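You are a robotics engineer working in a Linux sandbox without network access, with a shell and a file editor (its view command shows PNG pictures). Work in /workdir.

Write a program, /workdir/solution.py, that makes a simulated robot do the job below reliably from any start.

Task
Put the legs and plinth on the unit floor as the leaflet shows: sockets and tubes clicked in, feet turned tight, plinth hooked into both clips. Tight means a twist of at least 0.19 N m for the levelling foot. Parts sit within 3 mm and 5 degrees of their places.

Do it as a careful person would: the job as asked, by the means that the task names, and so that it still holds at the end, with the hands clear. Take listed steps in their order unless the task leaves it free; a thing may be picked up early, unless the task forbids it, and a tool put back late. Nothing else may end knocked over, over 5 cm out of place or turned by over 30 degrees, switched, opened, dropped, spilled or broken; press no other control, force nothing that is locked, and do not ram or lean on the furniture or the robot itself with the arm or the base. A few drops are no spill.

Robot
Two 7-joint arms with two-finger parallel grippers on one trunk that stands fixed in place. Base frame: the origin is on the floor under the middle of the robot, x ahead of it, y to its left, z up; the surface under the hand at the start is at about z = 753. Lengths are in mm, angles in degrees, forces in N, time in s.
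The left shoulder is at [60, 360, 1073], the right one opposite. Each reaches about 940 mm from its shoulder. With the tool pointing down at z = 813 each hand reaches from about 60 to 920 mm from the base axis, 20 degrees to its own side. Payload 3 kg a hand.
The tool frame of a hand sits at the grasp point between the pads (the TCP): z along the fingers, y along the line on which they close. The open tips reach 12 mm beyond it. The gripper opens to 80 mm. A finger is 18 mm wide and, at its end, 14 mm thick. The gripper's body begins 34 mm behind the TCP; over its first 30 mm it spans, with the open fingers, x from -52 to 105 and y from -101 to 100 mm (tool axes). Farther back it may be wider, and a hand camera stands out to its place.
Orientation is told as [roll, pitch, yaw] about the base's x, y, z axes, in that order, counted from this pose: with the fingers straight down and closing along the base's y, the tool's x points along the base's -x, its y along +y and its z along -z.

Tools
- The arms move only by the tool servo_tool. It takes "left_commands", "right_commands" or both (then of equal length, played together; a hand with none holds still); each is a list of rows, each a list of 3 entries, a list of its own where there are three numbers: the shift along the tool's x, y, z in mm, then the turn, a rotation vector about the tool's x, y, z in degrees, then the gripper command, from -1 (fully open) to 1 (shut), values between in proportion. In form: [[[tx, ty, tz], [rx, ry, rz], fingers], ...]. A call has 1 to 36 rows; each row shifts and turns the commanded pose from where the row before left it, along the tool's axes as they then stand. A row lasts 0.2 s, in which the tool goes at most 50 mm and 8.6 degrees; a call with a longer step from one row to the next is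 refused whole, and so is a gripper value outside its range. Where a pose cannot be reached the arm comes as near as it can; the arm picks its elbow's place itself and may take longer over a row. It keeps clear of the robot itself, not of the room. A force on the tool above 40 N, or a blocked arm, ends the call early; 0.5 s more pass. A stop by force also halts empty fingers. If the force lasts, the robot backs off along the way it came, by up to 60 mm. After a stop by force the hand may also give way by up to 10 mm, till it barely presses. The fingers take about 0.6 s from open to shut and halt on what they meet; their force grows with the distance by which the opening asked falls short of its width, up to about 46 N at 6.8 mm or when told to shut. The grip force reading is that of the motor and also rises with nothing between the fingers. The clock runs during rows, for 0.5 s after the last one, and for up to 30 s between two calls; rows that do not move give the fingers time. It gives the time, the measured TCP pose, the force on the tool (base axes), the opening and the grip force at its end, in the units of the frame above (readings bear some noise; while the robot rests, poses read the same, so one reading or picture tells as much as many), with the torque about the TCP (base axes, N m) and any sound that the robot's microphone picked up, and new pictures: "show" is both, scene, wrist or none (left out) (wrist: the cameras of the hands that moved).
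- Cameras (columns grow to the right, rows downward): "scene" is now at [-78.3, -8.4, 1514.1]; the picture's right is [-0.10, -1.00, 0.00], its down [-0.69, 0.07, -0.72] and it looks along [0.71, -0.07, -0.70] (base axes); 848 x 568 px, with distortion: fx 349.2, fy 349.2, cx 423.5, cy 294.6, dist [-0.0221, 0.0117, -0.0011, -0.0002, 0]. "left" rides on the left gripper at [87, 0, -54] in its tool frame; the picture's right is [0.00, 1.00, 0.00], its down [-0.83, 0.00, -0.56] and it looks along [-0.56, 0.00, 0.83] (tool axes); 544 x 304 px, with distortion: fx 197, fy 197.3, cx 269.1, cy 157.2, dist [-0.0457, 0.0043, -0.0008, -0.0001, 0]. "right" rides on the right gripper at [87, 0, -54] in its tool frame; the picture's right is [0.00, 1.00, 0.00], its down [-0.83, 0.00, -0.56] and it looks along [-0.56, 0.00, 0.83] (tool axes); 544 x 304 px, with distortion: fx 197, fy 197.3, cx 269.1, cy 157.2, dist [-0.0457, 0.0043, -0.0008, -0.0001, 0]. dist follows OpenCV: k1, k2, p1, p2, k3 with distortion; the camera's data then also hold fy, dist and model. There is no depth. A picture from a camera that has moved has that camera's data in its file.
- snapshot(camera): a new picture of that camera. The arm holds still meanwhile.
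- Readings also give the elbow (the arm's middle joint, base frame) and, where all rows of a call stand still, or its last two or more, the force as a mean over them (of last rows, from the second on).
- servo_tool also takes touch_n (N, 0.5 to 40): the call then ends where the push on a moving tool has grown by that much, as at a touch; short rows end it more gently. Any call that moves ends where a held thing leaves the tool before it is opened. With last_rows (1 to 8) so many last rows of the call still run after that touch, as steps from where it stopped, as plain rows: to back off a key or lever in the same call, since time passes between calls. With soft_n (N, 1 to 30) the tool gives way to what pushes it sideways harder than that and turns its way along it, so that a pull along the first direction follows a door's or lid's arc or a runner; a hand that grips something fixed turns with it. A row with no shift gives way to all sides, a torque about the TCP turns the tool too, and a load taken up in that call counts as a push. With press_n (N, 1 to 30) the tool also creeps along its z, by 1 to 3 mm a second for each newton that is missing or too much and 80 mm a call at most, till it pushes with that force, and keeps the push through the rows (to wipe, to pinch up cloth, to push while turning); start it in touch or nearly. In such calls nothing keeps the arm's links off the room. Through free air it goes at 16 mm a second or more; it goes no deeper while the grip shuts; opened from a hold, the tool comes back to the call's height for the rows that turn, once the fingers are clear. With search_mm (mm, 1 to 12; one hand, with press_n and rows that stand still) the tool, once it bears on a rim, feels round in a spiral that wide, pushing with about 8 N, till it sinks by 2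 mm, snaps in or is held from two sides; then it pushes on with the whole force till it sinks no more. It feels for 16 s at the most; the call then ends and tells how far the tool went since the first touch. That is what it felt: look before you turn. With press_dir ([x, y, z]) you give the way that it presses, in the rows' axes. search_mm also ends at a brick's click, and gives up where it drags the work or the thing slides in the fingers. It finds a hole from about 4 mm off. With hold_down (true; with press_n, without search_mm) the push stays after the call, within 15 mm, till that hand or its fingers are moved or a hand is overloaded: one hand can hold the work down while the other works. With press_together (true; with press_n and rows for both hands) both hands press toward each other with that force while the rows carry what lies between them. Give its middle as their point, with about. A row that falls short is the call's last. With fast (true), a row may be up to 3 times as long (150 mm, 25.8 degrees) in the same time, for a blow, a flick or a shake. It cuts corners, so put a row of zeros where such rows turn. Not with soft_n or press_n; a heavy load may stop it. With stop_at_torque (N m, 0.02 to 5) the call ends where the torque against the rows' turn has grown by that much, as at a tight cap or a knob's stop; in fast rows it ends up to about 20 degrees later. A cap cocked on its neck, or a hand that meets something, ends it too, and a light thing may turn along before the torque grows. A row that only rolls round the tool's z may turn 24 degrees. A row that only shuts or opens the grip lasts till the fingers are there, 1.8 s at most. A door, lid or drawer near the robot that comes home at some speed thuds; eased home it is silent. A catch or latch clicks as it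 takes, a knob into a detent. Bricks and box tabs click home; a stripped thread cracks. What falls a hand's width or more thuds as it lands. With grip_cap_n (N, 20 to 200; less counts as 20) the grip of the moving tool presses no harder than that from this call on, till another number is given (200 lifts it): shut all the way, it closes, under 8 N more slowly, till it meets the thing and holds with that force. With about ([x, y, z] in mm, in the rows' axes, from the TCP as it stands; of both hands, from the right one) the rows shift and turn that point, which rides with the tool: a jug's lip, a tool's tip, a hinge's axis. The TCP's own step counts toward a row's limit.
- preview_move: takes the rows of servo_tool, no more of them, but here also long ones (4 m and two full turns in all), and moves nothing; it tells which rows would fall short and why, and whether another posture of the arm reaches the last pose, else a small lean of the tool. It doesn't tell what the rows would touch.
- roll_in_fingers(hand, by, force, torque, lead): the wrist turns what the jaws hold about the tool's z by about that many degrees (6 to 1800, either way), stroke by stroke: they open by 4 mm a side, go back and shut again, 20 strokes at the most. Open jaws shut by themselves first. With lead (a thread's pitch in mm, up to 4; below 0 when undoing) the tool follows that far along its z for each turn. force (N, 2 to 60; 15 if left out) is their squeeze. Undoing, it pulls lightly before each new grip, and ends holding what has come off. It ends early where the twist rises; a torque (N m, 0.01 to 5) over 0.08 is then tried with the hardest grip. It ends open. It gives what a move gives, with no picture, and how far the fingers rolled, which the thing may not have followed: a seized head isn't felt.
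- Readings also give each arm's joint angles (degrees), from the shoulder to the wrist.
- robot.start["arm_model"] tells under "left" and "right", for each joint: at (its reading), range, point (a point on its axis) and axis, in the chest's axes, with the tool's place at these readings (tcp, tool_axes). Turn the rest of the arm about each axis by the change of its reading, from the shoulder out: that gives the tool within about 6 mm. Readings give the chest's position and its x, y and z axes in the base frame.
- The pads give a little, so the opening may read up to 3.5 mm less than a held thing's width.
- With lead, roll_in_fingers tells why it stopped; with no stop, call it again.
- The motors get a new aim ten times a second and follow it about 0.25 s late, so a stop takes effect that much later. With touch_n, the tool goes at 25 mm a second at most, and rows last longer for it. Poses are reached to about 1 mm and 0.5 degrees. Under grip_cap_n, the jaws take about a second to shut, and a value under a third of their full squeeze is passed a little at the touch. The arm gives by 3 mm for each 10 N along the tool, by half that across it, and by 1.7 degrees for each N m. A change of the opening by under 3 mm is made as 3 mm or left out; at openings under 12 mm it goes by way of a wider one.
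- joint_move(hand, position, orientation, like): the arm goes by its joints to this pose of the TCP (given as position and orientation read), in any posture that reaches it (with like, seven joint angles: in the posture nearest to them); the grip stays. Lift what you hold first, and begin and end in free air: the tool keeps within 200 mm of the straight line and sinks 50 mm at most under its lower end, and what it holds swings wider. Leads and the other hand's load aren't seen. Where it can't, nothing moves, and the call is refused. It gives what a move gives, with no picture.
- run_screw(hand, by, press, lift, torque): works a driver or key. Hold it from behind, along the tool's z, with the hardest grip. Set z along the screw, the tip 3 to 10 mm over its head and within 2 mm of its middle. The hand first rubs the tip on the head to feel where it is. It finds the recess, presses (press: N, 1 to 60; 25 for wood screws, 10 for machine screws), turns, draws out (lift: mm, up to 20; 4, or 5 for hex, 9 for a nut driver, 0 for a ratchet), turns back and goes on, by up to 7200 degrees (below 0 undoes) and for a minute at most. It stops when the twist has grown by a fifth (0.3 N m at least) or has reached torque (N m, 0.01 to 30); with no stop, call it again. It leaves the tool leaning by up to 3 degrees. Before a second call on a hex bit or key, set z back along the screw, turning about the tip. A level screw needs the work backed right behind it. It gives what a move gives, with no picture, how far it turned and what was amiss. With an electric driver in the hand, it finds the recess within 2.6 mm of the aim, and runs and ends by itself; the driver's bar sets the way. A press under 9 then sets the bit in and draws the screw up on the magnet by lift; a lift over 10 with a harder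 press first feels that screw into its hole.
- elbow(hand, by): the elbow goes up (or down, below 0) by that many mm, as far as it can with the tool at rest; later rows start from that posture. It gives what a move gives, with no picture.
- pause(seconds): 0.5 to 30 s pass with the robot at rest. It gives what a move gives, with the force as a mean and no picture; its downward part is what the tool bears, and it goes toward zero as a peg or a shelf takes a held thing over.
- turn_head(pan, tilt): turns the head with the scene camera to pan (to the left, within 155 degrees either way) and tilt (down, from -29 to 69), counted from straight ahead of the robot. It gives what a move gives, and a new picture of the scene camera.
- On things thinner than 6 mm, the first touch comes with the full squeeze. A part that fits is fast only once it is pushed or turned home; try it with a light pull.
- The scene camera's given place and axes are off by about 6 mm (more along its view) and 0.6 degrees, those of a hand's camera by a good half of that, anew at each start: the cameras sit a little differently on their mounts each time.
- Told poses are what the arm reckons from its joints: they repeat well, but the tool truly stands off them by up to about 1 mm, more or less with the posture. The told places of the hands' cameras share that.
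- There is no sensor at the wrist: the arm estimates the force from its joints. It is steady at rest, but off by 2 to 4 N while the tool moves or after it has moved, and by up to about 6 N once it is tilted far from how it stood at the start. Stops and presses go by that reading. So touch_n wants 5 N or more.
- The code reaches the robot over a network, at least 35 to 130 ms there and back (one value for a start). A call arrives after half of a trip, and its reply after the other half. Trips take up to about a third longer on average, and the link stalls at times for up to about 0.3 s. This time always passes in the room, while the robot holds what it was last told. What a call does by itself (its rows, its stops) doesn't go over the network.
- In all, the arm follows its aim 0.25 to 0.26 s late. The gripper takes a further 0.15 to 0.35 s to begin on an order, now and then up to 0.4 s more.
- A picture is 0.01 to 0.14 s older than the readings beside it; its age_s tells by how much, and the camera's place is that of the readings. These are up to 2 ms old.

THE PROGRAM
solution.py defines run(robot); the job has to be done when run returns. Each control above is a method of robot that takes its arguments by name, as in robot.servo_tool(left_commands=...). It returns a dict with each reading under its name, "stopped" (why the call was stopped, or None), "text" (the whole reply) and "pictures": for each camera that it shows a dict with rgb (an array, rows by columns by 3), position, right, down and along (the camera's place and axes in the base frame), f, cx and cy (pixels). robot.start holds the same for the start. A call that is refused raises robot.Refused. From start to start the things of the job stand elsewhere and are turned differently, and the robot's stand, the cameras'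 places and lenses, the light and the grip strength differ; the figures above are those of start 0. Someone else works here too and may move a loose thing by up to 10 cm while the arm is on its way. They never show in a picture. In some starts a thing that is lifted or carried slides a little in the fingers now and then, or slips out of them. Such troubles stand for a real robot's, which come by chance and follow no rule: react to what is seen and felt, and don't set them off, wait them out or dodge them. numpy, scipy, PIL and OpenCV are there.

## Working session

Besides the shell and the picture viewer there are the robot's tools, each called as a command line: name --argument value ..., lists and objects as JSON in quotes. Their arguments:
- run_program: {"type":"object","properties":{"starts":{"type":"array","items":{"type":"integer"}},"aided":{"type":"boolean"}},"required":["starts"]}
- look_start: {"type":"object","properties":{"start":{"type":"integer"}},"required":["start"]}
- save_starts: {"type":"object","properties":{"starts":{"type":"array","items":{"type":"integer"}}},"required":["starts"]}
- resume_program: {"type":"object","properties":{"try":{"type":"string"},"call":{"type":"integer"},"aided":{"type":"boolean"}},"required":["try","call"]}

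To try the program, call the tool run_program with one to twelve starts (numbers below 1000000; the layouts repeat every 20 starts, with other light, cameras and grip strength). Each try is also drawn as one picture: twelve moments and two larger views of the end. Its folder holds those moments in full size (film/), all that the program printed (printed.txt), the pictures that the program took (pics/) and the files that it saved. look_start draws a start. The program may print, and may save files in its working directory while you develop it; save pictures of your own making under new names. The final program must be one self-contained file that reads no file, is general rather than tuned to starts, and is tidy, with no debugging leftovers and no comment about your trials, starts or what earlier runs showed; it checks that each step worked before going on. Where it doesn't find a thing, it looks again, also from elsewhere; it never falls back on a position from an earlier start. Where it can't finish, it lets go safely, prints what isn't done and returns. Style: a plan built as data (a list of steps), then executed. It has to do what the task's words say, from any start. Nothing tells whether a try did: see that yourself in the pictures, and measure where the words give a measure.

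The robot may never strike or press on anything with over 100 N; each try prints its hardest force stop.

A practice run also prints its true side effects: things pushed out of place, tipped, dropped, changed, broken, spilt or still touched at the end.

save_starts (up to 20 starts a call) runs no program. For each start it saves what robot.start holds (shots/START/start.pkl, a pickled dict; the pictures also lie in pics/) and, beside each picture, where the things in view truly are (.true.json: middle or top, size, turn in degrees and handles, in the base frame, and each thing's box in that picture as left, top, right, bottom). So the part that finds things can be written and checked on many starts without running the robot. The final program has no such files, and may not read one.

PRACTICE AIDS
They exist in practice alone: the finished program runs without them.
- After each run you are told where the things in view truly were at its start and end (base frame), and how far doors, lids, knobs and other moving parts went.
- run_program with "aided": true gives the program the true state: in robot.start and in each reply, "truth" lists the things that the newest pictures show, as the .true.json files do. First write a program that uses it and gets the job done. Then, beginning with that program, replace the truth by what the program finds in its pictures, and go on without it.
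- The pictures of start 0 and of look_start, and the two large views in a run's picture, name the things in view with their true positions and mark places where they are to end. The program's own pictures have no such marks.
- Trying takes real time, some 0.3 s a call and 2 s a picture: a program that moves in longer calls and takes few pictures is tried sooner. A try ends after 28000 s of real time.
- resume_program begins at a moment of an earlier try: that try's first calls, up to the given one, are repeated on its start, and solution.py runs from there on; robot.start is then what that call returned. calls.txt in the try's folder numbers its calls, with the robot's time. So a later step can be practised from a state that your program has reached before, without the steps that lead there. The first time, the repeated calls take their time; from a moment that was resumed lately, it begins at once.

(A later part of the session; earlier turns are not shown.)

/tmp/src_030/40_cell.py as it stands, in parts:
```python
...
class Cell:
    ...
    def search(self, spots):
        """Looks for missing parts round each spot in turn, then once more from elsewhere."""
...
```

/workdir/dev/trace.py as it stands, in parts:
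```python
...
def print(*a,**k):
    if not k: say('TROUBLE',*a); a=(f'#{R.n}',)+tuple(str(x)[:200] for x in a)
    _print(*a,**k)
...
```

```bash
cd /workdir; awk '/STEP hook/{f=1} f' runs/031_start28/log.txt | cut -c1-230 | grep -v -E "picture" | head -120
```

```text
STEP hook the plinth into both clips # 708
    PINS OFF None
    MOVE fit 0.0s ('right', 'plinth [723.8, -452.3, 807.2] tilt 0 yaw -90.1 ERR [-1.2, -1.3, 0.2] ttilt 0 tyaw -90.0', [0.0, -62.0, 94.0], 'pitch', 30, 'twists', [-14, -83], 'spare', [280, 4])
  #710 1159.8 r1  p=[791.4,-158.3,894.6] o=[0.1,-0.2,-149.6] F=[1.0,-0.9,0.5] Mz=0.14 op=28.1 q467=[67.5,65.8,-181.6] 
  #711 1167.6 r36  p=[674.5,-432.1,896.4] o=[-11.1,-24.8,24.4] F=[1.8,-0.3,1.0] Mz=0.15 op=28.1 q467=[130.2,2.1,-36.8] 
  #712 1169.6 r7  p=[662.0,-461.0,889.8] o=[-0.1,-29.6,0.0] F=[1.8,0.0,0.7] Mz=0.16 op=28.1 q467=[132.2,-2.8,-29.2] 
  #713 1170.6 r2  p=[662.3,-460.4,887.8] o=[-0.1,-30.1,0.1] F=[2.0,1.0,1.0] Mz=0.19 op=28.1 q467=[132.4,-3.9,-29.6] 
    PRIOR take plinth [723.8, -452.3, 807.2] tilt 0 yaw -90.1 ERR [-1.2, -1.3, 0.2] ttilt 0 tyaw -90.0
    MATCH measure plinth [723.2, -452.6, 807.2] tilt 0 yaw -90.0 ERR [-1.8, -1.6, 0.2] ttilt 0 tyaw -90.0 q 0.51
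  #715 1171.7 r2  p=[661.0,-460.6,880.3] o=[-0.1,-30.1,0.0] F=[1.8,-0.6,1.7] Mz=0.21 op=28.1 q467=[132.4,-4.9,-29.9] 
  #716 1173.7 r7 {'touch_n': 12} p=[661.5,-461.2,852.5] o=[-0.1,-30.1,0.1] F=[3.1,0.6,0.8] Mz=0.27 op=28.1 q467=[131.4,-8.3,-30.4] 
  #717 1174.9 r1  p=[661.5,-461.2,852.5] o=[0.0,-30.1,0.1] F=[3.0,0.5,0.9] Mz=0.25 op=16.0 q467=[131.4,-8.3,-30.4] 
  #718 1176.1 r3  p=[660.5,-460.4,888.3] o=[-0.1,-29.7,0.1] F=[2.3,0.2,-3.6] Mz=0.03 op=16.0 q467=[132.6,-3.4,-29.1] 
  #719 1181.7 r22  p=[849.9,-121.8,878.8] o=[-0.2,-29.9,90.0] F=[-2.2,0.8,-2.9] Mz=0.18 op=16.0 q467=[41.4,64.6,-82.3] 
  #721 1187.8 l27  p=[810.3,29.9,953.3] o=[-8.5,-4.9,36.4] F=[-1.8,-0.2,-0.6] Mz=0.37 op=72.1 q467=[52.9,61.9,59.3] 
  #724 1191.8 l16  p=[809.2,27.2,954.1] o=[7.2,-7.1,-69.2] F=[-3.5,-0.1,1.3] Mz=0.09 op=72.1 q467=[53.0,62.1,-40.2] 
  #727 1193.9 l7  p=[807.5,27.2,953.5] o=[10.0,-0.7,-109.0] F=[-1.7,0.4,2.1] Mz=0.15 op=72.1 q467=[53.9,62.3,-78.3] 
  #730 1196.0 l7  p=[807.1,28.1,954.1] o=[8.5,4.9,-143.4] F=[-1.9,1.3,1.0] Mz=0.09 op=72.1 q467=[53.7,63.2,-111.7] 
    PRIOR grip plinth [841.6, -60.1, 833.4] tilt 0 yaw -0.1 ERR [-0.4, -1.1, 1.4] ttilt 1 tyaw 0.0
    MATCH measure_grip plinth [842.5, -58.7, 833.0] tilt 1 yaw 0.2 ERR [0.5, 0.3, 1.0] ttilt 1 tyaw 0.0 q 0.63
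    PRIOR error_of socket [791.2, 37.6, 765.2] tilt 0 yaw -15.2 ERR [-0.8, -0.4, 0.2] ttilt 0
    MATCH measure socket [792.3, 38.2, 765.2] tilt 0 yaw -15.2 ERR [0.3, 0.2, 0.2] ttilt 0 q 0.84
SABOTAGE y
  #732 1203.1 l28  p=[599.0,659.5,1023.2] o=[0.2,-0.1,29.2] F=[-2.4,-0.3,1.6] Mz=0.06 op=72.1 q467=[107.2,58.5,-1.1] 
  #733 1204.1 r2  p=[849.9,-111.7,871.1] o=[-0.2,-30.2,90.0] F=[-0.3,0.6,-2.5] Mz=0.33 op=16.0 q467=[38.7,64.9,-82.1] 
  #734 1205.1 r2  p=[849.9,-112.8,870.0] o=[-0.2,-30.2,90.0] F=[-0.2,1.1,-2.7] Mz=0.33 op=16.0 q467=[39.2,64.6,-82.2] 
  #735 1206.0 r2  p=[850.3,-112.4,870.8] o=[0.2,-30.5,89.5] F=[-1.2,0.5,-3.4] Mz=0.27 op=16.0 q467=[38.0,65.3,-81.8] 
  #736 1208.0 r7 {'press_n': 8} p=[850.8,-112.1,853.1] o=[0.2,-30.8,89.5] F=[-2.5,0.6,6.0] Mz=0.35 op=16.0 q467=[35.4,65.2,-82.6] 
  #737 1210.0 r7 {'press_n': 8} p=[850.9,-112.1,853.1] o=[0.2,-30.8,89.5] F=[-2.4,0.8,4.4] Mz=0.36 op=16.0 q467=[35.2,65.3,-82.6] 
  #738 1211.6 r1  p=[850.7,-112.1,853.3] o=[0.2,-30.9,89.5] F=[-1.6,-0.2,-0.5] Mz=0.28 op=28.1 q467=[35.9,64.9,-82.6] 
  #739 1212.6 r2  p=[851.0,-111.7,885.8] o=[0.1,-30.4,89.5] F=[-1.7,0.5,0.7] Mz=0.38 op=28.1 q467=[38.0,66.1,-81.3] 
  #740 1213.5 r2  p=[850.7,-112.2,888.0] o=[0.1,-30.9,89.5] F=[0.8,-1.4,-0.9] Mz=0.31 op=28.1 q467=[38.6,66.0,-81.5] 
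    PINS OFF None
    MOVE fit 0.0s ('right', 'plinth [843.7, -48.3, 808.4] tilt 0 yaw -0.2 ERR [1.7, 10.7, -23.6] ttilt 1 tyaw 0.0', [0.0, -62.0, 94.0], 'pitch', 35, 'twists', [-84, -85], 'spare', [2, 6])
  #742 1214.6 r2  p=[851.6,-111.2,888.0] o=[0.2,-35.4,89.5] F=[-1.2,-0.6,-1.0] Mz=0.26 op=28.1 q467=[40.1,64.7,-83.8] 
    PRIOR take plinth [843.7, -48.3, 808.4] tilt 0 yaw -0.2 ERR [1.7, -0.3, 1.4] ttilt 0 tyaw 0.0
    MATCH measure plinth [841.4, -48.0, 808.4] tilt 0 yaw -0.5 ERR [-0.6, 0.0, 1.4] ttilt 0 tyaw 0.0 q 0.54
  #744 1215.7 r2  p=[849.5,-110.4,880.3] o=[0.2,-35.4,89.5] F=[-1.5,0.7,0.3] Mz=0.32 op=28.1 q467=[42.2,63.2,-84.1] 
  #745 1216.7 r2  p=[849.5,-110.3,880.2] o=[0.2,-35.4,89.5] F=[-1.4,0.7,0.3] Mz=0.34 op=28.1 q467=[42.2,63.2,-84.1] 
  #746 1217.7 r2  p=[849.4,-110.5,881.2] o=[0.2,-35.9,89.0] F=[-2.2,-0.3,0.3] Mz=0.32 op=28.1 q467=[43.6,62.2,-84.0] 
  #747 1219.7 r7 {'touch_n': 12} p=[849.5,-110.3,853.2] o=[0.2,-35.9,89.0] F=[-1.3,0.6,1.5] Mz=0.42 op=28.1 q467=[41.6,61.3,-85.1] 
  #748 1221.0 r1  p=[849.6,-110.5,853.3] o=[0.1,-35.9,89.1] F=[-1.6,0.1,1.6] Mz=0.44 op=16.0 q467=[41.7,61.2,-85.2] 
  #749 1222.2 r3  p=[848.8,-110.8,888.9] o=[0.2,-35.6,89.0] F=[-0.8,-0.1,-3.1] Mz=0.23 op=16.0 q467=[44.7,62.3,-83.6] 
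  #750 1225.6 r13  p=[697.0,-122.5,888.7] o=[0.0,-35.2,74.7] F=[-0.7,-0.3,-2.4] Mz=0.38 op=16.0 q467=[110.8,22.8,-81.3] 
  #751 1226.5 r2  p=[697.0,-121.8,863.2] o=[0.0,-35.2,74.7] F=[-0.4,-0.6,-1.6] Mz=0.32 op=16.0 q467=[110.2,20.6,-82.3] 
  #752 1228.0 r4 {'touch_n': 7} p=[697.5,-122.1,853.4] o=[0.1,-35.8,74.7] F=[-0.5,0.2,-0.2] Mz=0.33 op=16.0 q467=[109.9,19.7,-83.4] ['stopped in row 4 (right hand): the force on the tool changed by as much as was asked; the comman
  #753 1229.2 r1  p=[697.5,-122.0,853.5] o=[0.1,-35.8,74.8] F=[0.6,-0.5,0.7] Mz=0.45 op=28.1 q467=[109.9,19.7,-83.3] 
  #754 1230.2 r2  p=[696.4,-121.4,889.8] o=[0.1,-35.8,74.8] F=[-0.5,0.8,0.8] Mz=0.31 op=28.1 q467=[110.8,22.6,-81.6] 
  #755 1235.6 r24  p=[599.7,-659.8,1021.8] o=[-0.1,0.0,-28.9] F=[1.9,0.1,-1.0] Mz=0.14 op=28.1 q467=[107.0,58.6,2.1] 
  #756 1241.8 l28  p=[791.3,38.3,891.7] o=[0.4,0.3,-23.7] F=[-1.4,0.3,2.5] Mz=0.06 op=72.1 q467=[42.5,73.4,3.2] 
  #757 1242.8 l2  p=[791.3,36.8,895.2] o=[-0.1,0.0,-23.7] F=[-1.1,0.2,1.4] Mz=0.01 op=72.1 q467=[42.8,73.3,3.1] 
  #758 1244.1 l4  p=[791.2,37.0,859.5] o=[0.0,0.0,-23.7] F=[-2.5,0.6,1.1] Mz=0.21 op=72.1 q467=[43.6,70.0,3.2] 
  #759 1246.3 l8  p=[791.8,37.1,859.3] o=[0.1,0.1,179.9] F=[-3.2,0.8,0.3] Mz=-0.06 op=72.1 q467=[42.8,72.0,-148.3] 
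    MATCH see_eye clip [804.1, 37.5, 808.2] tilt 0 yaw 0.1 ERR [0.1, -0.5, 0.2] ttilt 0 tyaw 0.0 q 0.74
  #761 1247.4 l2  p=[791.8,37.0,859.5] o=[0.1,0.1,-179.9] F=[-3.2,1.0,0.2] Mz=-0.06 op=72.1 q467=[42.8,72.0,-148.1] 
  #762 1248.4 l2  p=[791.8,37.0,859.4] o=[0.1,0.1,-179.9] F=[-2.9,0.9,0.1] Mz=-0.06 op=72.1 q467=[42.8,72.0,-148.1] 
  #763 1250.1 l1  p=[791.9,37.0,859.5] o=[0.2,0.1,-179.9] F=[-3.0,1.3,0.1] Mz=-0.05 op=53.7 q467=[42.8,72.0,-148.2] 
  #764 1251.3 l1  p=[791.9,37.0,859.5] o=[0.2,0.1,-179.9] F=[-2.9,1.0,0.1] Mz=-0.05 op=71.7 q467=[42.8,72.0,-148.2] 
  #765 1252.8 l5  p=[790.8,37.3,859.6] o=[0.3,-0.1,-90.0] F=[-2.0,1.2,1.4] Mz=0.01 op=71.7 q467=[44.8,69.6,-61.1] 
  #766 1253.8 l2  p=[791.0,37.3,859.6] o=[0.3,-0.1,-90.2] F=[-1.8,1.3,1.4] Mz=0.01 op=71.7 q467=[44.8,69.6,-61.2] 
  #767 1255.7 l1  p=[791.1,37.5,859.6] o=[0.2,-0.1,-90.1] F=[-0.7,0.9,1.2] Mz=0.0 op=53.6 q467=[44.7,69.7,-61.2] 
  #768 1256.9 l1  p=[791.0,37.5,859.5] o=[0.2,-0.1,-90.1] F=[-1.2,1.4,1.8] Mz=-0.01 op=71.6 q467=[44.7,69.7,-61.2] 
  #769 1257.8 l2  p=[791.0,37.8,895.8] o=[0.3,-0.1,-90.1] F=[-2.2,0.8,1.5] Mz=0.11 op=71.6 q467=[44.5,72.7,-61.4] 
    PRIOR leave_plumb foot [791.2, 37.6, 835.2] tilt 0 yaw -30.5 ERR [-0.8, -0.4, 0.2] ttilt 0
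    MATCH measure foot [792.6, 37.3, 835.2] tilt 0 yaw -30.5 ERR [0.6, -0.7, 0.2] ttilt 0 q 0.76
  #771 1264.2 l28  p=[600.3,660.9,1019.9] o=[-0.2,-0.1,29.1] F=[-2.0,1.1,2.2] Mz=0.15 op=71.6 q467=[106.9,58.4,-1.1] 
  #772 1265.1 l2  p=[600.6,659.2,1023.8] o=[-0.2,-0.1,29.0] F=[-0.7,1.2,0.2] Mz=0.02 op=71.6 q467=[106.8,58.7,-1.0] 
  #773 1266.5 r1  p=[599.6,-659.1,1022.4] o=[-0.1,-0.1,-28.8] F=[2.0,0.1,-0.7] Mz=0.16 op=72.1 q467=[107.0,58.6,2.1] 
  #774 1271.9 r24  p=[791.1,-158.2,894.5] o=[-0.1,-0.3,15.5] F=[0.6,-0.7,-0.7] Mz=0.11 op=72.1 q467=[69.0,62.8,9.8] 
  #775 1273.5 r5  p=[791.0,-157.9,858.7] o=[-0.1,-0.3,15.5] F=[1.6,1.3,-1.4] Mz=0.02 op=72.1 q467=[69.1,60.1,10.9] 
  #776 1275.9 r9  p=[790.7,-158.4,859.4] o=[-0.2,0.0,-179.1] F=[2.7,-0.2,0.3] Mz=0.21 op=72.1 q467=[67.2,67.0,-146.7] 
    MATCH see_eye clip [802.0, -158.9, 808.2] tilt 0 yaw -1.4 ERR [-2.0, -0.9, 0.2] ttilt 0 tyaw 0.0 q 0.76
  #778 1277.4 r4  p=[790.9,-157.8,859.4] o=[-0.2,-0.1,120.3] F=[1.7,-0.5,0.8] Mz=0.18 op=72.1 q467=[67.8,64.4,-88.3] 
  #779 1278.4 r2  p=[790.8,-157.9,859.0] o=[-0.1,-0.1,120.5] F=[1.6,-0.7,0.6] Mz=0.17 op=72.1 q467=[67.8,64.5,-88.5] 
  #780 1280.1 r1  p=[790.9,-157.9,859.0] o=[-0.1,-0.2,120.5] F=[1.5,0.1,0.8] Mz=0.18 op=53.0 q467=[67.7,64.5,-88.5] 
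  #781 1281.2 r1  p=[790.9,-157.9,859.0] o=[-0.1,-0.2,120.5] F=[1.3,0.0,0.7] Mz=0.17 op=72.1 q467=[67.7,64.5,-88.5] 
  #782 1283.0 r5  p=[790.9,-157.7,859.3] o=[0.0,0.1,-149.6] F=[0.8,-0.7,-1.7] Mz=0.06 op=72.1 q467=[66.8,68.7,-174.9] 
  #783 1284.0 r2  p=[790.8,-157.8,859.0] o=[0.0,0.1,-149.7] F=[0.8,-0.8,-1.7] Mz=0.07 op=72.1 q467=[66.8,68.7,-174.8] 
  #784 1286.0 r1  p=[791.0,-157.9,859.2] o=[-0.1,0.1,-149.6] F=[1.3,-0.8,-2.0] Mz=0.06 op=53.0 q467=[66.7,68.7,-174.9] 
  #785 1287.2 r1  p=[791.0,-157.9,859.2] o=[-0.1,0.1,-149.6] F=[1.2,-0.7,-2.0] Mz=0.07 op=72.1 q467=[66.7,68.7,-174.9] 
  #786 1288.1 r2  p=[791.1,-157.8,894.6] o=[-0.1,0.1,-149.6] F=[1.6,0.5,-0.6] Mz=-0.01 op=72.1 q467=[66.7,71.3,-175.4] 
    PRIOR leave_plumb foot [791.2, -158.4, 835.2] tilt 0 yaw -29.8 ERR [0.2, -0.4, 0.2] ttilt 0
    MATCH measure foot [789.8, -158.2, 835.2] tilt 0 yaw -29.8 ERR [-1.2, -0.2, 0.2] ttilt 0 q 0.76
    MOVE fit 0.0s ('right', 'plinth [705.7, -59.3, 807.2] tilt 1 yaw -15.2 ERR [22.7, -3.3, 9.2] ttilt 37 tyaw -10.0', [0.0, -62.0, 94.0], 'pitch', 30, 'twists', [-68, -83], 'spare', [176, 4])
  #789 1289.8 r1  p=[791.2,-157.9,894.5] o=[-0.1,0.1,-149.6] F=[1.5,0.4,-0.7] Mz=-0.01 op=28.2 q467=[66.6,71.4,-175.4] 
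  #790 1294.8 r22  p=[697.1,-121.0,887.5] o=[-0.3,-30.8,75.0] F=[-1.1,0.0,1.4] Mz=0.28 op=28.2 q467=[109.7,24.6,-56.5] 
    PRIOR take plinth [705.7, -59.3, 807.2] tilt 1 yaw -15.2 ERR [22.7, -3.3, 9.2] ttilt 37 tyaw -10.0
    MATCH measure plinth [690.8, -52.4, 807.2] tilt 1 yaw -10.1 ERR [7.8, 3.6, 9.2] ttilt 37 tyaw -10.0 q 0.16
TROUBLE Trying to hook the plinth into both clips: the plinth is no longer where it was.
  #792 1295.9 l1  p=[600.2,659.3,1024.0] o=[-0.2,-0.1,29.0] F=[-0.3,1.3,1.3] Mz=0.1 op=79.6 q467=[106.8,58.8,-1.0] 
  #793 1296.9 r1  p=[697.2,-121.2,887.5] o=[-0.3,-30.8,75.1] F=[-1.1,0.1,1.3] Mz=0.28 op=44.2 q467=[109.7,24.7,-56.6] 
  #794 1298.4 r5  p=[697.3,-121.8,933.0] o=[-0.4,-30.8,75.1] F=[-0.3,0.6,-1.0] Mz=0.31 op=44.2 q467=[109.9,28.7,-56.3] 
  #796 1303.5 r22  p=[648.0,-51.2,973.2] o=[9.2,-3.2,-45.4] F=[-0.6,-0.1,-0.7] Mz=0.18 op=44.2 q467=[107.3,42.2,79.9] 
  #797 1304.5 r2  p=[646.2,-50.2,972.6] o=[9.6,-3.5,-45.4] F=[1.7,-0.6,-2.0] Mz=0.12 op=44.2 q467=[108.1,41.3,80.3] 
  #800 1307.8 r13  p=[639.0,-89.9,969.0] o=[0.0,-10.2,24.9] F=[0.2,-1.3,0.4] Mz=0.19 op=44.2 q467=[113.6,39.6,10.6] 
  #803 1311.1 r13  p=[673.8,-110.5,972.4] o=[-9.8,-3.6,95.2] F=[2.1,0.1,0.5] Mz=0.16 op=44.2 q467=[107.6,43.5,-57.1] 
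    FIND ['plinth'] 0 2.2s
  #806 1318.5 r22  p=[588.9,-53.6,972.6] o=[9.6,-3.3,-43.5] F=[2.0,-0.2,1.1] Mz=0.16 op=44.2 q467=[119.9,37.2,79.6] 
  #809 1321.8 r13  p=[583.3,-93.6,968.9] o=[0.2,-10.3,26.8] F=[1.3,0.0,0.3] Mz=0.22 op=44.2 q467=[125.3,35.1,7.3] 
  #812 1325.1 r13  p=[618.9,-112.5,971.8] o=[-9.7,-3.5,97.2] F=[-0.1,-0.2,-1.1] Mz=0.22 op=44.2 q467=[119.8,37.8,-62.1] 
    FIND ['plinth'] 0 1.5s
  #814 1331.9 r23  p=[598.0,-659.9,1020.8] o=[0.4,-0.1,-29.3] F=[0.4,0.3,-2.4] Mz=0.05 op=44.2 q467=[107.5,58.3,2.8] 
  #815 1332.9 r2  p=[600.1,-659.7,1023.1] o=[-0.4,0.0,-29.3] F=[0.5,-0.3,-1.0] Mz=-0.06 op=44.2 q467=[106.8,59.0,3.4] 
  #817 1337.7 l20  p=[607.9,263.0,971.7] o=[9.1,-3.2,-83.8] F=[-2.7,1.6,1.1] Mz=0.14 op=79.6 q467=[131.1,34.3,-72.5] 
  #820 1341.0 l13  p=[577.7,237.3,968.6] o=[0.2,-9.9,-13.5] F=[-2.3,0.8,2.0] Mz=0.17 op=79.6 q467=[136.3,32.2,0.6] 
  #823 1344.4 l13  p=[592.7,199.2,971.8] o=[-9.1,-3.5,56.9] F=[-2.3,0.7,0.9] Mz=0.09 op=79.6 q467=[131.2,34.2,75.9] 
    FIND ['plinth'] 1 1.5s
        plinth [665.7, -36.4, 796.8] tilt 14 yaw -11.1 ERR [-17.3, 19.6, -1.2] ttilt 37 tyaw -10.0 q 0.60 g 740
  #825 1350.5 l20  p=[599.6,660.5,1022.5] o=[0.1,0.3,29.1] F=[-1.1,0.4,1.6] Mz=-0.01 op=79.6 q467=[106.5,59.2,-0.9] 
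  #827 1356.6 r27  p=[646.5,-36.7,912.8] o=[-8.7,-4.6,88.6] F=[0.5,-0.1,0.2] Mz=0.11 op=44.2 q467=[106.5,39.1,-40.6] 
  #828 1357.6 r2  p=[647.2,-36.7,915.3] o=[-8.7,-5.2,88.6] F=[-0.7,0.4,-1.5] Mz=0.14 op=44.2 q467=[106.6,39.0,-41.1] 
  #831 1362.1 r19  p=[655.3,-51.1,915.9] o=[8.7,-4.9,-32.3] F=[1.0,-0.1,-0.4] Mz=0.21 op=44.2 q467=[107.5,35.7,66.0] 
    FIND ['plinth'] 0 0.6s
  #834 1366.1 r13  p=[597.4,-309.1,972.5] o=[9.4,-3.3,-68.4] F=[0.0,-0.1,-0.4] Mz=0.09 op=44.2 q467=[134.6,33.2,74.5] 
  #837 1369.5 r13  p=[576.4,-342.7,969.3] o=[-0.1,-9.8,2.0] F=[2.7,-0.3,-1.5] Mz=0.11 op=44.2 q467=[139.2,31.9,0.0] 
  #840 1372.8 r13  p=[600.0,-374.8,972.9] o=[-9.1,-3.5,72.1] F=[1.1,-0.1,-1.2] Mz=0.06 op=44.2 q467=[134.4,33.5,-74.6] 
    FIND ['plinth'] 0 1.3s
  #843 1379.3 r22  p=[750.6,-48.1,971.9] o=[9.0,-3.2,-48.5] F=[1.2,-0.7,-1.1] Mz=-0.02 op=44.2 q467=[80.4,52.1,71.6] 
  #846 1382.6 r13  p=[741.4,-87.2,969.1] o=[0.1,-9.9,22.0] F=[1.9,0.5,0.1] Mz=0.2 op=44.2 q467=[88.6,48.2,3.3] 
  #849 1386.0 r13  p=[774.8,-109.5,972.5] o=[-9.0,-3.6,92.1] F=[0.2,0.0,-0.4] Mz=0.04 op=44.2 q467=[80.4,52.9,-64.9] 
```

```bash
cd /workdir; grep -n -B14 -A12 -E "TROUBLE Trying to (turn|set)" runs/031_start22/log.txt | cut -c1-260
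```

```text
830-  #659 1155.3 l4  p=[619.0,38.1,855.7] o=[0.1,-0.2,-164.9] F=[-0.4,-2.6,-1.4] Mz=-0.12 op=71.9 q467=[104.3,46.3,-116.7] 
831-  #660 1156.3 l2  p=[617.3,39.2,855.2] o=[-0.4,0.0,-165.0] F=[-0.1,-0.7,-1.9] Mz=-0.06 op=71.9 q467=[104.5,46.5,-116.5] 
832-  #661 1157.3 l2  p=[618.1,37.7,859.3] o=[0.1,-0.2,-165.0] F=[0.1,-0.5,-0.7] Mz=-0.26 op=71.9 q467=[104.4,46.6,-116.9] 
833-  #662 1159.1 l1  p=[618.2,37.6,859.3] o=[0.1,-0.2,-165.0] F=[-0.1,-0.4,-0.9] Mz=-0.26 op=53.5 q467=[104.4,46.6,-116.9] 
834-  #663 1160.3 l3 {'press_n': 30} p=[619.6,37.5,859.2] o=[0.0,0.2,-165.0] F=[-5.7,5.2,29.0] Mz=-0.26 op=53.5 q467=[104.1,46.6,-116.6] 
835-  #664 1161.5 l12 {'press_n': 30,'stop_at_torque': 0.31} p=[620.0,37.6,859.3] o=[0.0,0.1,-172.2] F=[-0.6,1.5,1.9] Mz=-0.29 op=53.5 q467=[104.0,47.0,-123.2] ['stopped in row 3 (left hand): the torque grew by the amount asked; the commanded pose is now the m
836-  #665 1162.7 l1  p=[619.5,37.4,858.0] o=[-0.1,0.1,-172.2] F=[1.9,-0.1,-0.1] Mz=-0.09 op=72.4 q467=[104.0,46.9,-123.1] 
837-    STROKE back left 60 30 stop True turned 1417.23
838-  #666 1163.7 l2  p=[619.5,37.5,858.1] o=[-0.1,0.1,-172.2] F=[1.9,-0.1,-0.1] Mz=-0.1 op=72.4 q467=[104.0,46.9,-123.1] 
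839-  #667 1164.8 l2  p=[619.0,37.4,858.3] o=[-0.1,0.2,-172.2] F=[1.7,-0.6,-2.0] Mz=-0.17 op=72.4 q467=[104.3,46.8,-123.0] 
840-  #668 1166.5 l1  p=[618.4,37.8,858.0] o=[-0.1,0.1,-172.2] F=[2.0,-0.2,-2.5] Mz=-0.03 op=53.5 q467=[104.4,46.8,-123.0] 
841-  #669 1167.7 l3 {'press_n': 30} p=[618.7,37.3,857.9] o=[-0.3,0.5,-172.1] F=[-7.9,7.1,28.5] Mz=0.0 op=53.5 q467=[104.2,46.7,-122.6] 
842-  #670 1168.8 l2 {'press_n': 30} p=[619.3,37.6,858.1] o=[-0.3,0.4,170.2] F=[-3.3,0.2,4.7] Mz=-0.09 op=53.5 q467=[104.0,47.7,-138.8] ['stopped in row 2 (left hand): the force on the tool passed its limit at 40 N (the readings are from after the ']
843-  #671 1170.5 l1  p=[619.2,37.6,858.1] o=[-0.3,0.5,170.3] F=[0.1,-1.2,-0.3] Mz=0.0 op=72.4 q467=[104.1,47.6,-138.6] 
844:TROUBLE Trying to turn the back left foot tight: the turn of the foot was stopped (stopped in row 2 (left hand): the force on the tool passed its limit at 40 N (the readings are from after the stop); the commanded pose is now the measured one).
845-  #672 1171.7 l1  p=[619.2,37.6,858.1] o=[-0.3,0.5,170.3] F=[0.2,-1.0,-0.4] Mz=-0.01 op=80.1 q467=[104.1,47.6,-138.6] 
846-  #673 1173.3 l5  p=[619.6,38.0,902.6] o=[-0.3,0.5,170.3] F=[0.2,-0.7,-1.2] Mz=-0.04 op=80.1 q467=[104.1,51.4,-140.6] 
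847-  #674 1174.6 r1  p=[599.8,-659.8,1023.1] o=[0.0,-0.3,-29.3] F=[0.9,-2.5,0.3] Mz=0.01 op=80.1 q467=[107.1,58.5,-3.4] 
848-  #675 1175.8 l1  p=[619.5,37.8,902.4] o=[-0.3,0.5,170.3] F=[0.3,-0.7,-1.1] Mz=-0.04 op=71.9 q467=[104.1,51.4,-140.6] 
849-  #676 1181.4 l25  p=[620.1,37.9,893.9] o=[-0.1,0.0,-30.1] F=[-0.3,-0.8,0.2] Mz=0.03 op=71.9 q467=[105.1,46.3,5.8] 
850-  #677 1182.5 l2  p=[617.8,37.9,894.7] o=[-0.1,0.1,-29.6] F=[-1.6,-0.6,-0.3] Mz=-0.13 op=71.9 q467=[105.5,46.3,6.3] 
851-  #678 1183.9 l4  p=[618.0,37.5,858.8] o=[-0.1,0.1,-29.6] F=[0.8,-1.6,-0.6] Mz=-0.08 op=71.9 q467=[105.5,42.6,7.1] 
852-  #679 1184.9 l2  p=[618.0,37.6,858.9] o=[-0.1,0.1,-29.6] F=[0.9,-1.6,-0.8] Mz=-0.09 op=71.9 q467=[105.5,42.6,7.0] 
853-  #680 1185.9 l2  p=[618.0,37.6,858.9] o=[-0.1,0.1,-29.6] F=[0.9,-1.6,-0.8] Mz=-0.09 op=71.9 q467=[105.5,42.6,7.0] 
854-  #681 1187.7 l1  p=[618.0,37.7,858.9] o=[-0.1,0.0,-29.6] F=[0.8,-1.6,-0.7] Mz=-0.07 op=53.2 q467=[105.5,42.6,7.0] 
855-  #682 1188.9 l3 {'press_n': 30} p=[619.5,37.7,859.0] o=[-0.3,-0.5,-29.5] F=[-6.2,2.6,26.7] Mz=-0.07 op=53.2 q467=[105.6,41.9,6.9] 
856-  #683 1189.8 l12 {'press_n': 30,'stop_at_torque': 0.31} p=[620.3,37.4,859.1] o=[-0.4,-0.5,-30.5] F=[-3.2,-0.6,2.9] Mz=-0.13 op=53.2 q467=[105.5,42.0,5.8] ['stopped in row 2 (left hand): the torque grew by the amount asked; the commanded pose is now the me
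--
888-  #708 1221.2 l7 {'touch_n': 12} p=[855.7,290.3,793.0] o=[0.2,-10.1,-9.3] F=[-1.1,-1.2,-0.4] Mz=0.14 op=72.4 q467=[63.9,43.3,-2.4] 
889-  #709 1222.7 l1  p=[855.8,290.4,793.1] o=[0.2,-10.1,-9.3] F=[-1.3,-1.1,-0.2] Mz=0.17 op=53.0 q467=[63.9,43.3,-2.4] 
890-  #710 1224.0 l3  p=[855.9,290.0,829.1] o=[0.1,-10.1,-9.2] F=[0.0,1.2,0.0] Mz=-0.25 op=53.0 q467=[65.8,45.5,-2.4] 
891-  #711 1228.2 l14  p=[790.2,37.1,903.9] o=[0.0,-10.0,-30.0] F=[0.1,-0.8,-1.9] Mz=0.07 op=52.8 q467=[66.7,51.8,-2.6] 
892-  #712 picture left
893-    PRIOR grip foot [790.4, 37.0, 880.6] tilt 0 yaw -30.0 ERR [1.4, -1.0, 6.6] ttilt 0
894-    MATCH measure_grip foot [780.6, 41.4, 880.1] tilt 6 yaw -30.9 ERR [-8.4, 3.4, 6.1] ttilt 0 q 0.70
895-    PRIOR offer tube [790.3, 37.8, 801.3] tilt 0 yaw 30.0 ERR [-1.7, -0.2, 0.3] ttilt 0
896-    MATCH measure tube [790.3, 37.5, 801.3] tilt 0 yaw 30.0 ERR [-1.7, -0.5, 0.3] ttilt 0 q 0.65
897-  #713 1229.8 l3  p=[797.4,33.6,895.0] o=[0.1,-16.0,-29.1] F=[-1.3,1.0,2.7] Mz=-0.04 op=52.8 q467=[71.7,41.7,-1.3] 
898-  #714 1230.8 l2  p=[797.4,34.7,894.9] o=[-0.4,-16.3,-29.5] F=[0.3,0.2,4.5] Mz=-0.05 op=52.8 q467=[72.1,41.1,-2.3] 
899-  #715 1232.8 l7 {'press_n': 8} p=[798.2,34.5,894.9] o=[-0.4,-16.3,-29.5] F=[-1.3,1.1,9.1] Mz=-0.03 op=52.8 q467=[71.8,41.3,-2.3] 
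900-  #716 1249.6 l3 {'press_n': 8,'search_mm': 7} p=[792.9,36.5,894.1] o=[-0.8,-16.3,-29.4] F=[-2.1,-2.2,8.8] Mz=-0.12 op=52.8 q467=[74.0,40.2,-2.6] ['the left tool went since the first touch: [-5.2,2.0,-0.7]']
901-  #717 1251.9 l8 {'press_n': 15,'soft_n': 3} p=[793.4,36.9,894.0] o=[-0.7,-16.6,-29.4] F=[-2.4,-0.1,14.0] Mz=-0.14 op=52.8 q467=[74.2,39.8,-2.6] 
902:TROUBLE Trying to set the front left foot into its tube: the foot does not go into the tube.
903-  #718 1253.5 l5 {'press_n': 4,'soft_n': 4} p=[792.8,37.5,894.1] o=[-0.5,-16.4,-29.4] F=[0.1,-1.4,4.4] Mz=-0.06 op=52.8 q467=[74.3,40.0,-2.4] 
904-  #719 1255.9 l5  p=[792.6,37.6,935.7] o=[-0.2,-16.0,-29.5] F=[1.0,0.6,-0.7] Mz=-0.03 op=52.8 q467=[73.7,44.3,-2.4] 
905-  #720 1256.9 l2  p=[793.3,37.8,939.4] o=[-0.6,-16.3,-29.4] F=[-0.4,-0.3,0.0] Mz=-0.02 op=52.8 q467=[73.5,44.4,-2.7] 
906-  #721 1257.7 r1  p=[599.5,-659.9,1023.3] o=[0.0,-0.3,-29.3] F=[0.4,-0.7,1.4] Mz=0.12 op=80.1 q467=[107.1,58.5,-3.4] 
907-    MOVE fit 0.0s ('left', 'foot [785.9, 40.5, 914.6] tilt 1 yaw -30.4 ERR [-3.1, 2.5, 40.6] ttilt 0', [8.0, 1.0, 51.0], 'pitch', 16, 'twists', [7, 6], 'spare', [59, 53])
908-  #723 1259.3 l4  p=[798.5,35.2,905.8] o=[-0.1,-16.0,-29.0] F=[2.3,-1.1,-2.3] Mz=-0.03 op=52.8 q467=[71.7,42.6,-1.8] 
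909-  #724 picture left
910-    PRIOR grip foot [791.1, 38.1, 881.0] tilt 0 yaw -29.9 ERR [-7.9, 4.1, 5.0] ttilt 4
911-    MATCH measure_grip foot [799.6, 33.2, 877.0] tilt 4 yaw -32.6 ERR [0.6, -0.8, 1.0] ttilt 4 q 0.77
912-    PRIOR offer tube [790.3, 37.8, 801.3] tilt 0 yaw 30.0 ERR [-1.7, -0.2, 0.3] ttilt 0
913-    MATCH measure tube [791.0, 37.8, 801.3] tilt 0 yaw 30.0 ERR [-1.0, -0.2, 0.3] ttilt 0 q 0.68
914-  #725 1260.9 l3  p=[792.2,38.8,897.6] o=[0.0,-12.0,-26.4] F=[0.5,-3.0,-1.3] Mz=0.04 op=52.8 q467=[69.4,47.6,1.0] 
```

```bash
cd /workdir; for d in runs/*/; do if [ -f $d/printed.txt ] && ! grep -q DROPPED $d/log.txt 2>/dev/null; then n=$(grep -o -E "the [a-z]+ (slipped|is no longer)" $d/printed.txt | awk '{printf "%s:%s ", $2,$3}'); e=$(tail -1 $d/printed.txt | cut -c1-30); echo "$(basename $d) | $n | $e"; fi; done | awk -F'|' 'length($2)>2' ; echo; grep -h "PRIOR grip" runs/*/log.txt | python3 -c "
import sys,re,collections
c=collections.Counter(); n=collections.Counter()
for l in sys.stdin:
    m=re.search(r'grip (\w+) .*ERR \[(.*?)\]',l)
    if not m: continue
    e=[float(x) for x in m.group(2).split(',')]; n[m.group(1)]+=1
    if 3.5<e[2]<30: c[m.group(1)]+=1; print(l.strip()[:130])
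print(c,n)"
```

```text
015_start1 | tube:slipped  | #710 Done: sockets and tubes c
017_start0 | socket:slipped  | #653 Done: sockets and tubes c
017_start1 | socket:slipped socket:slipped tube:slipped  | #673 Done: sockets and tubes c
017_start3 | socket:slipped tube:slipped clip:is  | #664 Done: sockets and tubes c
017_start4 | tube:is  | #636 Done: sockets and tubes c
017_start5 | socket:is socket:is  | #245 Not done: click in the fr
017_start6 | socket:slipped  | #274 Not done: slip a clip ont
017_start7 | clip:is clip:slipped plinth:is  | #682 Not done: hook the plinth
020_start11 | tube:slipped  | #709 Done: sockets and tubes c
020_start2 | plinth:slipped plinth:slipped  | #1367 Not done: hook the plint
020_start6 | socket:slipped  | #711 Done: sockets and tubes c
020_start9 | socket:slipped tube:slipped  | #318 Not done: slip a clip ont
021_start15 | plinth:slipped  | #703 Done: sockets and tubes c
021_start2 | socket:slipped socket:slipped plinth:is plinth:is plinth:is  | #1140 Not done: hook the plint
023_start40 | tube:slipped  | #772 Done: sockets and tubes c
023_start42 | socket:is tube:slipped tube:slipped clip:is  | #834 Done: sockets and tubes c
023_start45 | clip:is  | #771 Done: sockets and tubes c
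023_start47 | clip:slipped  | #771 Done: sockets and tubes c
023_start50 | clip:is  | #769 Done: sockets and tubes c
024_start702 | socket:slipped socket:is socket:is socket:is socket:is  | Not done: click in the front r
025_start702 | tube:slipped  | #739 Done: sockets and tubes c
030_start25 | clip:is  | #799 Done: sockets and tubes c
030_start29 | tube:slipped clip:slipped  | #866 Done: sockets and tubes c
031_start22 | tube:slipped tube:slipped clip:is  | #1003 Done: sockets and tubes 
031_start25 | tube:slipped  | #931 Done: sockets and tubes c
031_start28 | plinth:is  | #1854 Not done: hook the plint
031_start29 | socket:slipped  | #945 Done: sockets and tubes c
031_start32 | plinth:is  | #1758 Not done: hook the plint
031_start33 | socket:slipped tube:slipped clip:slipped plinth:is  | #925 Not done: hook the plinth

PRIOR grip socket [619.7, 40.0, 823.0] tilt 0 yaw 150.1 ERR [0.7, 0.0, 4.0] ttilt 29
PRIOR grip socket [618.8, 38.6, 823.9] tilt 0 yaw -14.9 ERR [-0.2, -0.4, 3.9] ttilt 2
PRIOR grip socket [620.2, -157.3, 823.0] tilt 0 yaw -30.0 ERR [-0.8, -1.3, 4.0] ttilt 2
PRIOR grip socket [619.1, -156.6, 822.9] tilt 0 yaw -30.2 ERR [-1.9, -1.6, 3.9] ttilt 0
PRIOR grip socket [791.6, -159.6, 819.1] tilt 3 yaw 74.8 ERR [-3.4, -1.6, 6.1] ttilt 3
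PRIOR grip socket [791.9, -159.7, 817.9] tilt 3 yaw 149.8 ERR [-2.1, -0.7, 5.9] ttilt 4
PRIOR grip socket [792.2, -160.4, 822.0] tilt 0 yaw 90.1 ERR [-3.8, -3.4, 7.0] ttilt 5
PRIOR grip socket [619.0, -159.8, 820.9] tilt 0 yaw 90.1 ERR [-0.0, -0.8, 6.9] ttilt 7
PRIOR grip socket [619.5, 35.2, 823.1] tilt 0 yaw 60.3 ERR [-0.5, 0.2, 5.1] ttilt 2
PRIOR grip socket [619.4, -157.9, 821.1] tilt 0 yaw -29.9 ERR [-0.6, -0.9, 5.1] ttilt 0
PRIOR grip foot [791.3, -157.6, 879.9] tilt 0 yaw 165.2 ERR [-0.7, -0.6, 4.9] ttilt 0
PRIOR grip socket [791.2, -159.1, 821.8] tilt 0 yaw -29.8 ERR [1.2, 0.9, 6.8] ttilt 1
PRIOR grip socket [791.2, -158.1, 821.1] tilt 0 yaw 149.9 ERR [1.2, -0.1, 6.1] ttilt 0
PRIOR grip socket [618.7, 37.3, 821.1] tilt 0 yaw -150.3 ERR [-1.3, 1.3, 4.1] ttilt 6
PRIOR grip socket [791.2, 36.9, 821.3] tilt 0 yaw 179.8 ERR [3.2, -1.1, 10.3] ttilt 0
PRIOR grip foot [619.9, 38.1, 881.0] tilt 0 yaw -15.4 ERR [0.9, -0.9, 7.0] ttilt 0
PRIOR grip foot [791.2, 37.1, 879.9] tilt 0 yaw -15.1 ERR [-0.8, 1.1, 6.9] ttilt 0
PRIOR grip foot [790.4, 37.0, 880.6] tilt 0 yaw -30.0 ERR [1.4, -1.0, 6.6] ttilt 0
PRIOR grip foot [791.1, 38.1, 881.0] tilt 0 yaw -29.9 ERR [-7.9, 4.1, 5.0] ttilt 4
PRIOR grip socket [620.7, -156.8, 822.2] tilt 0 yaw -30.0 ERR [1.7, -0.8, 5.2] ttilt 0
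PRIOR grip foot [791.6, -159.1, 882.0] tilt 0 yaw -45.4 ERR [1.6, -0.1, 4.0] ttilt 0
Counter({'socket': 15, 'foot': 6}) Counter({'socket': 236, 'tube': 204, 'foot': 167, 'clip': 93, 'plinth': 32})
```

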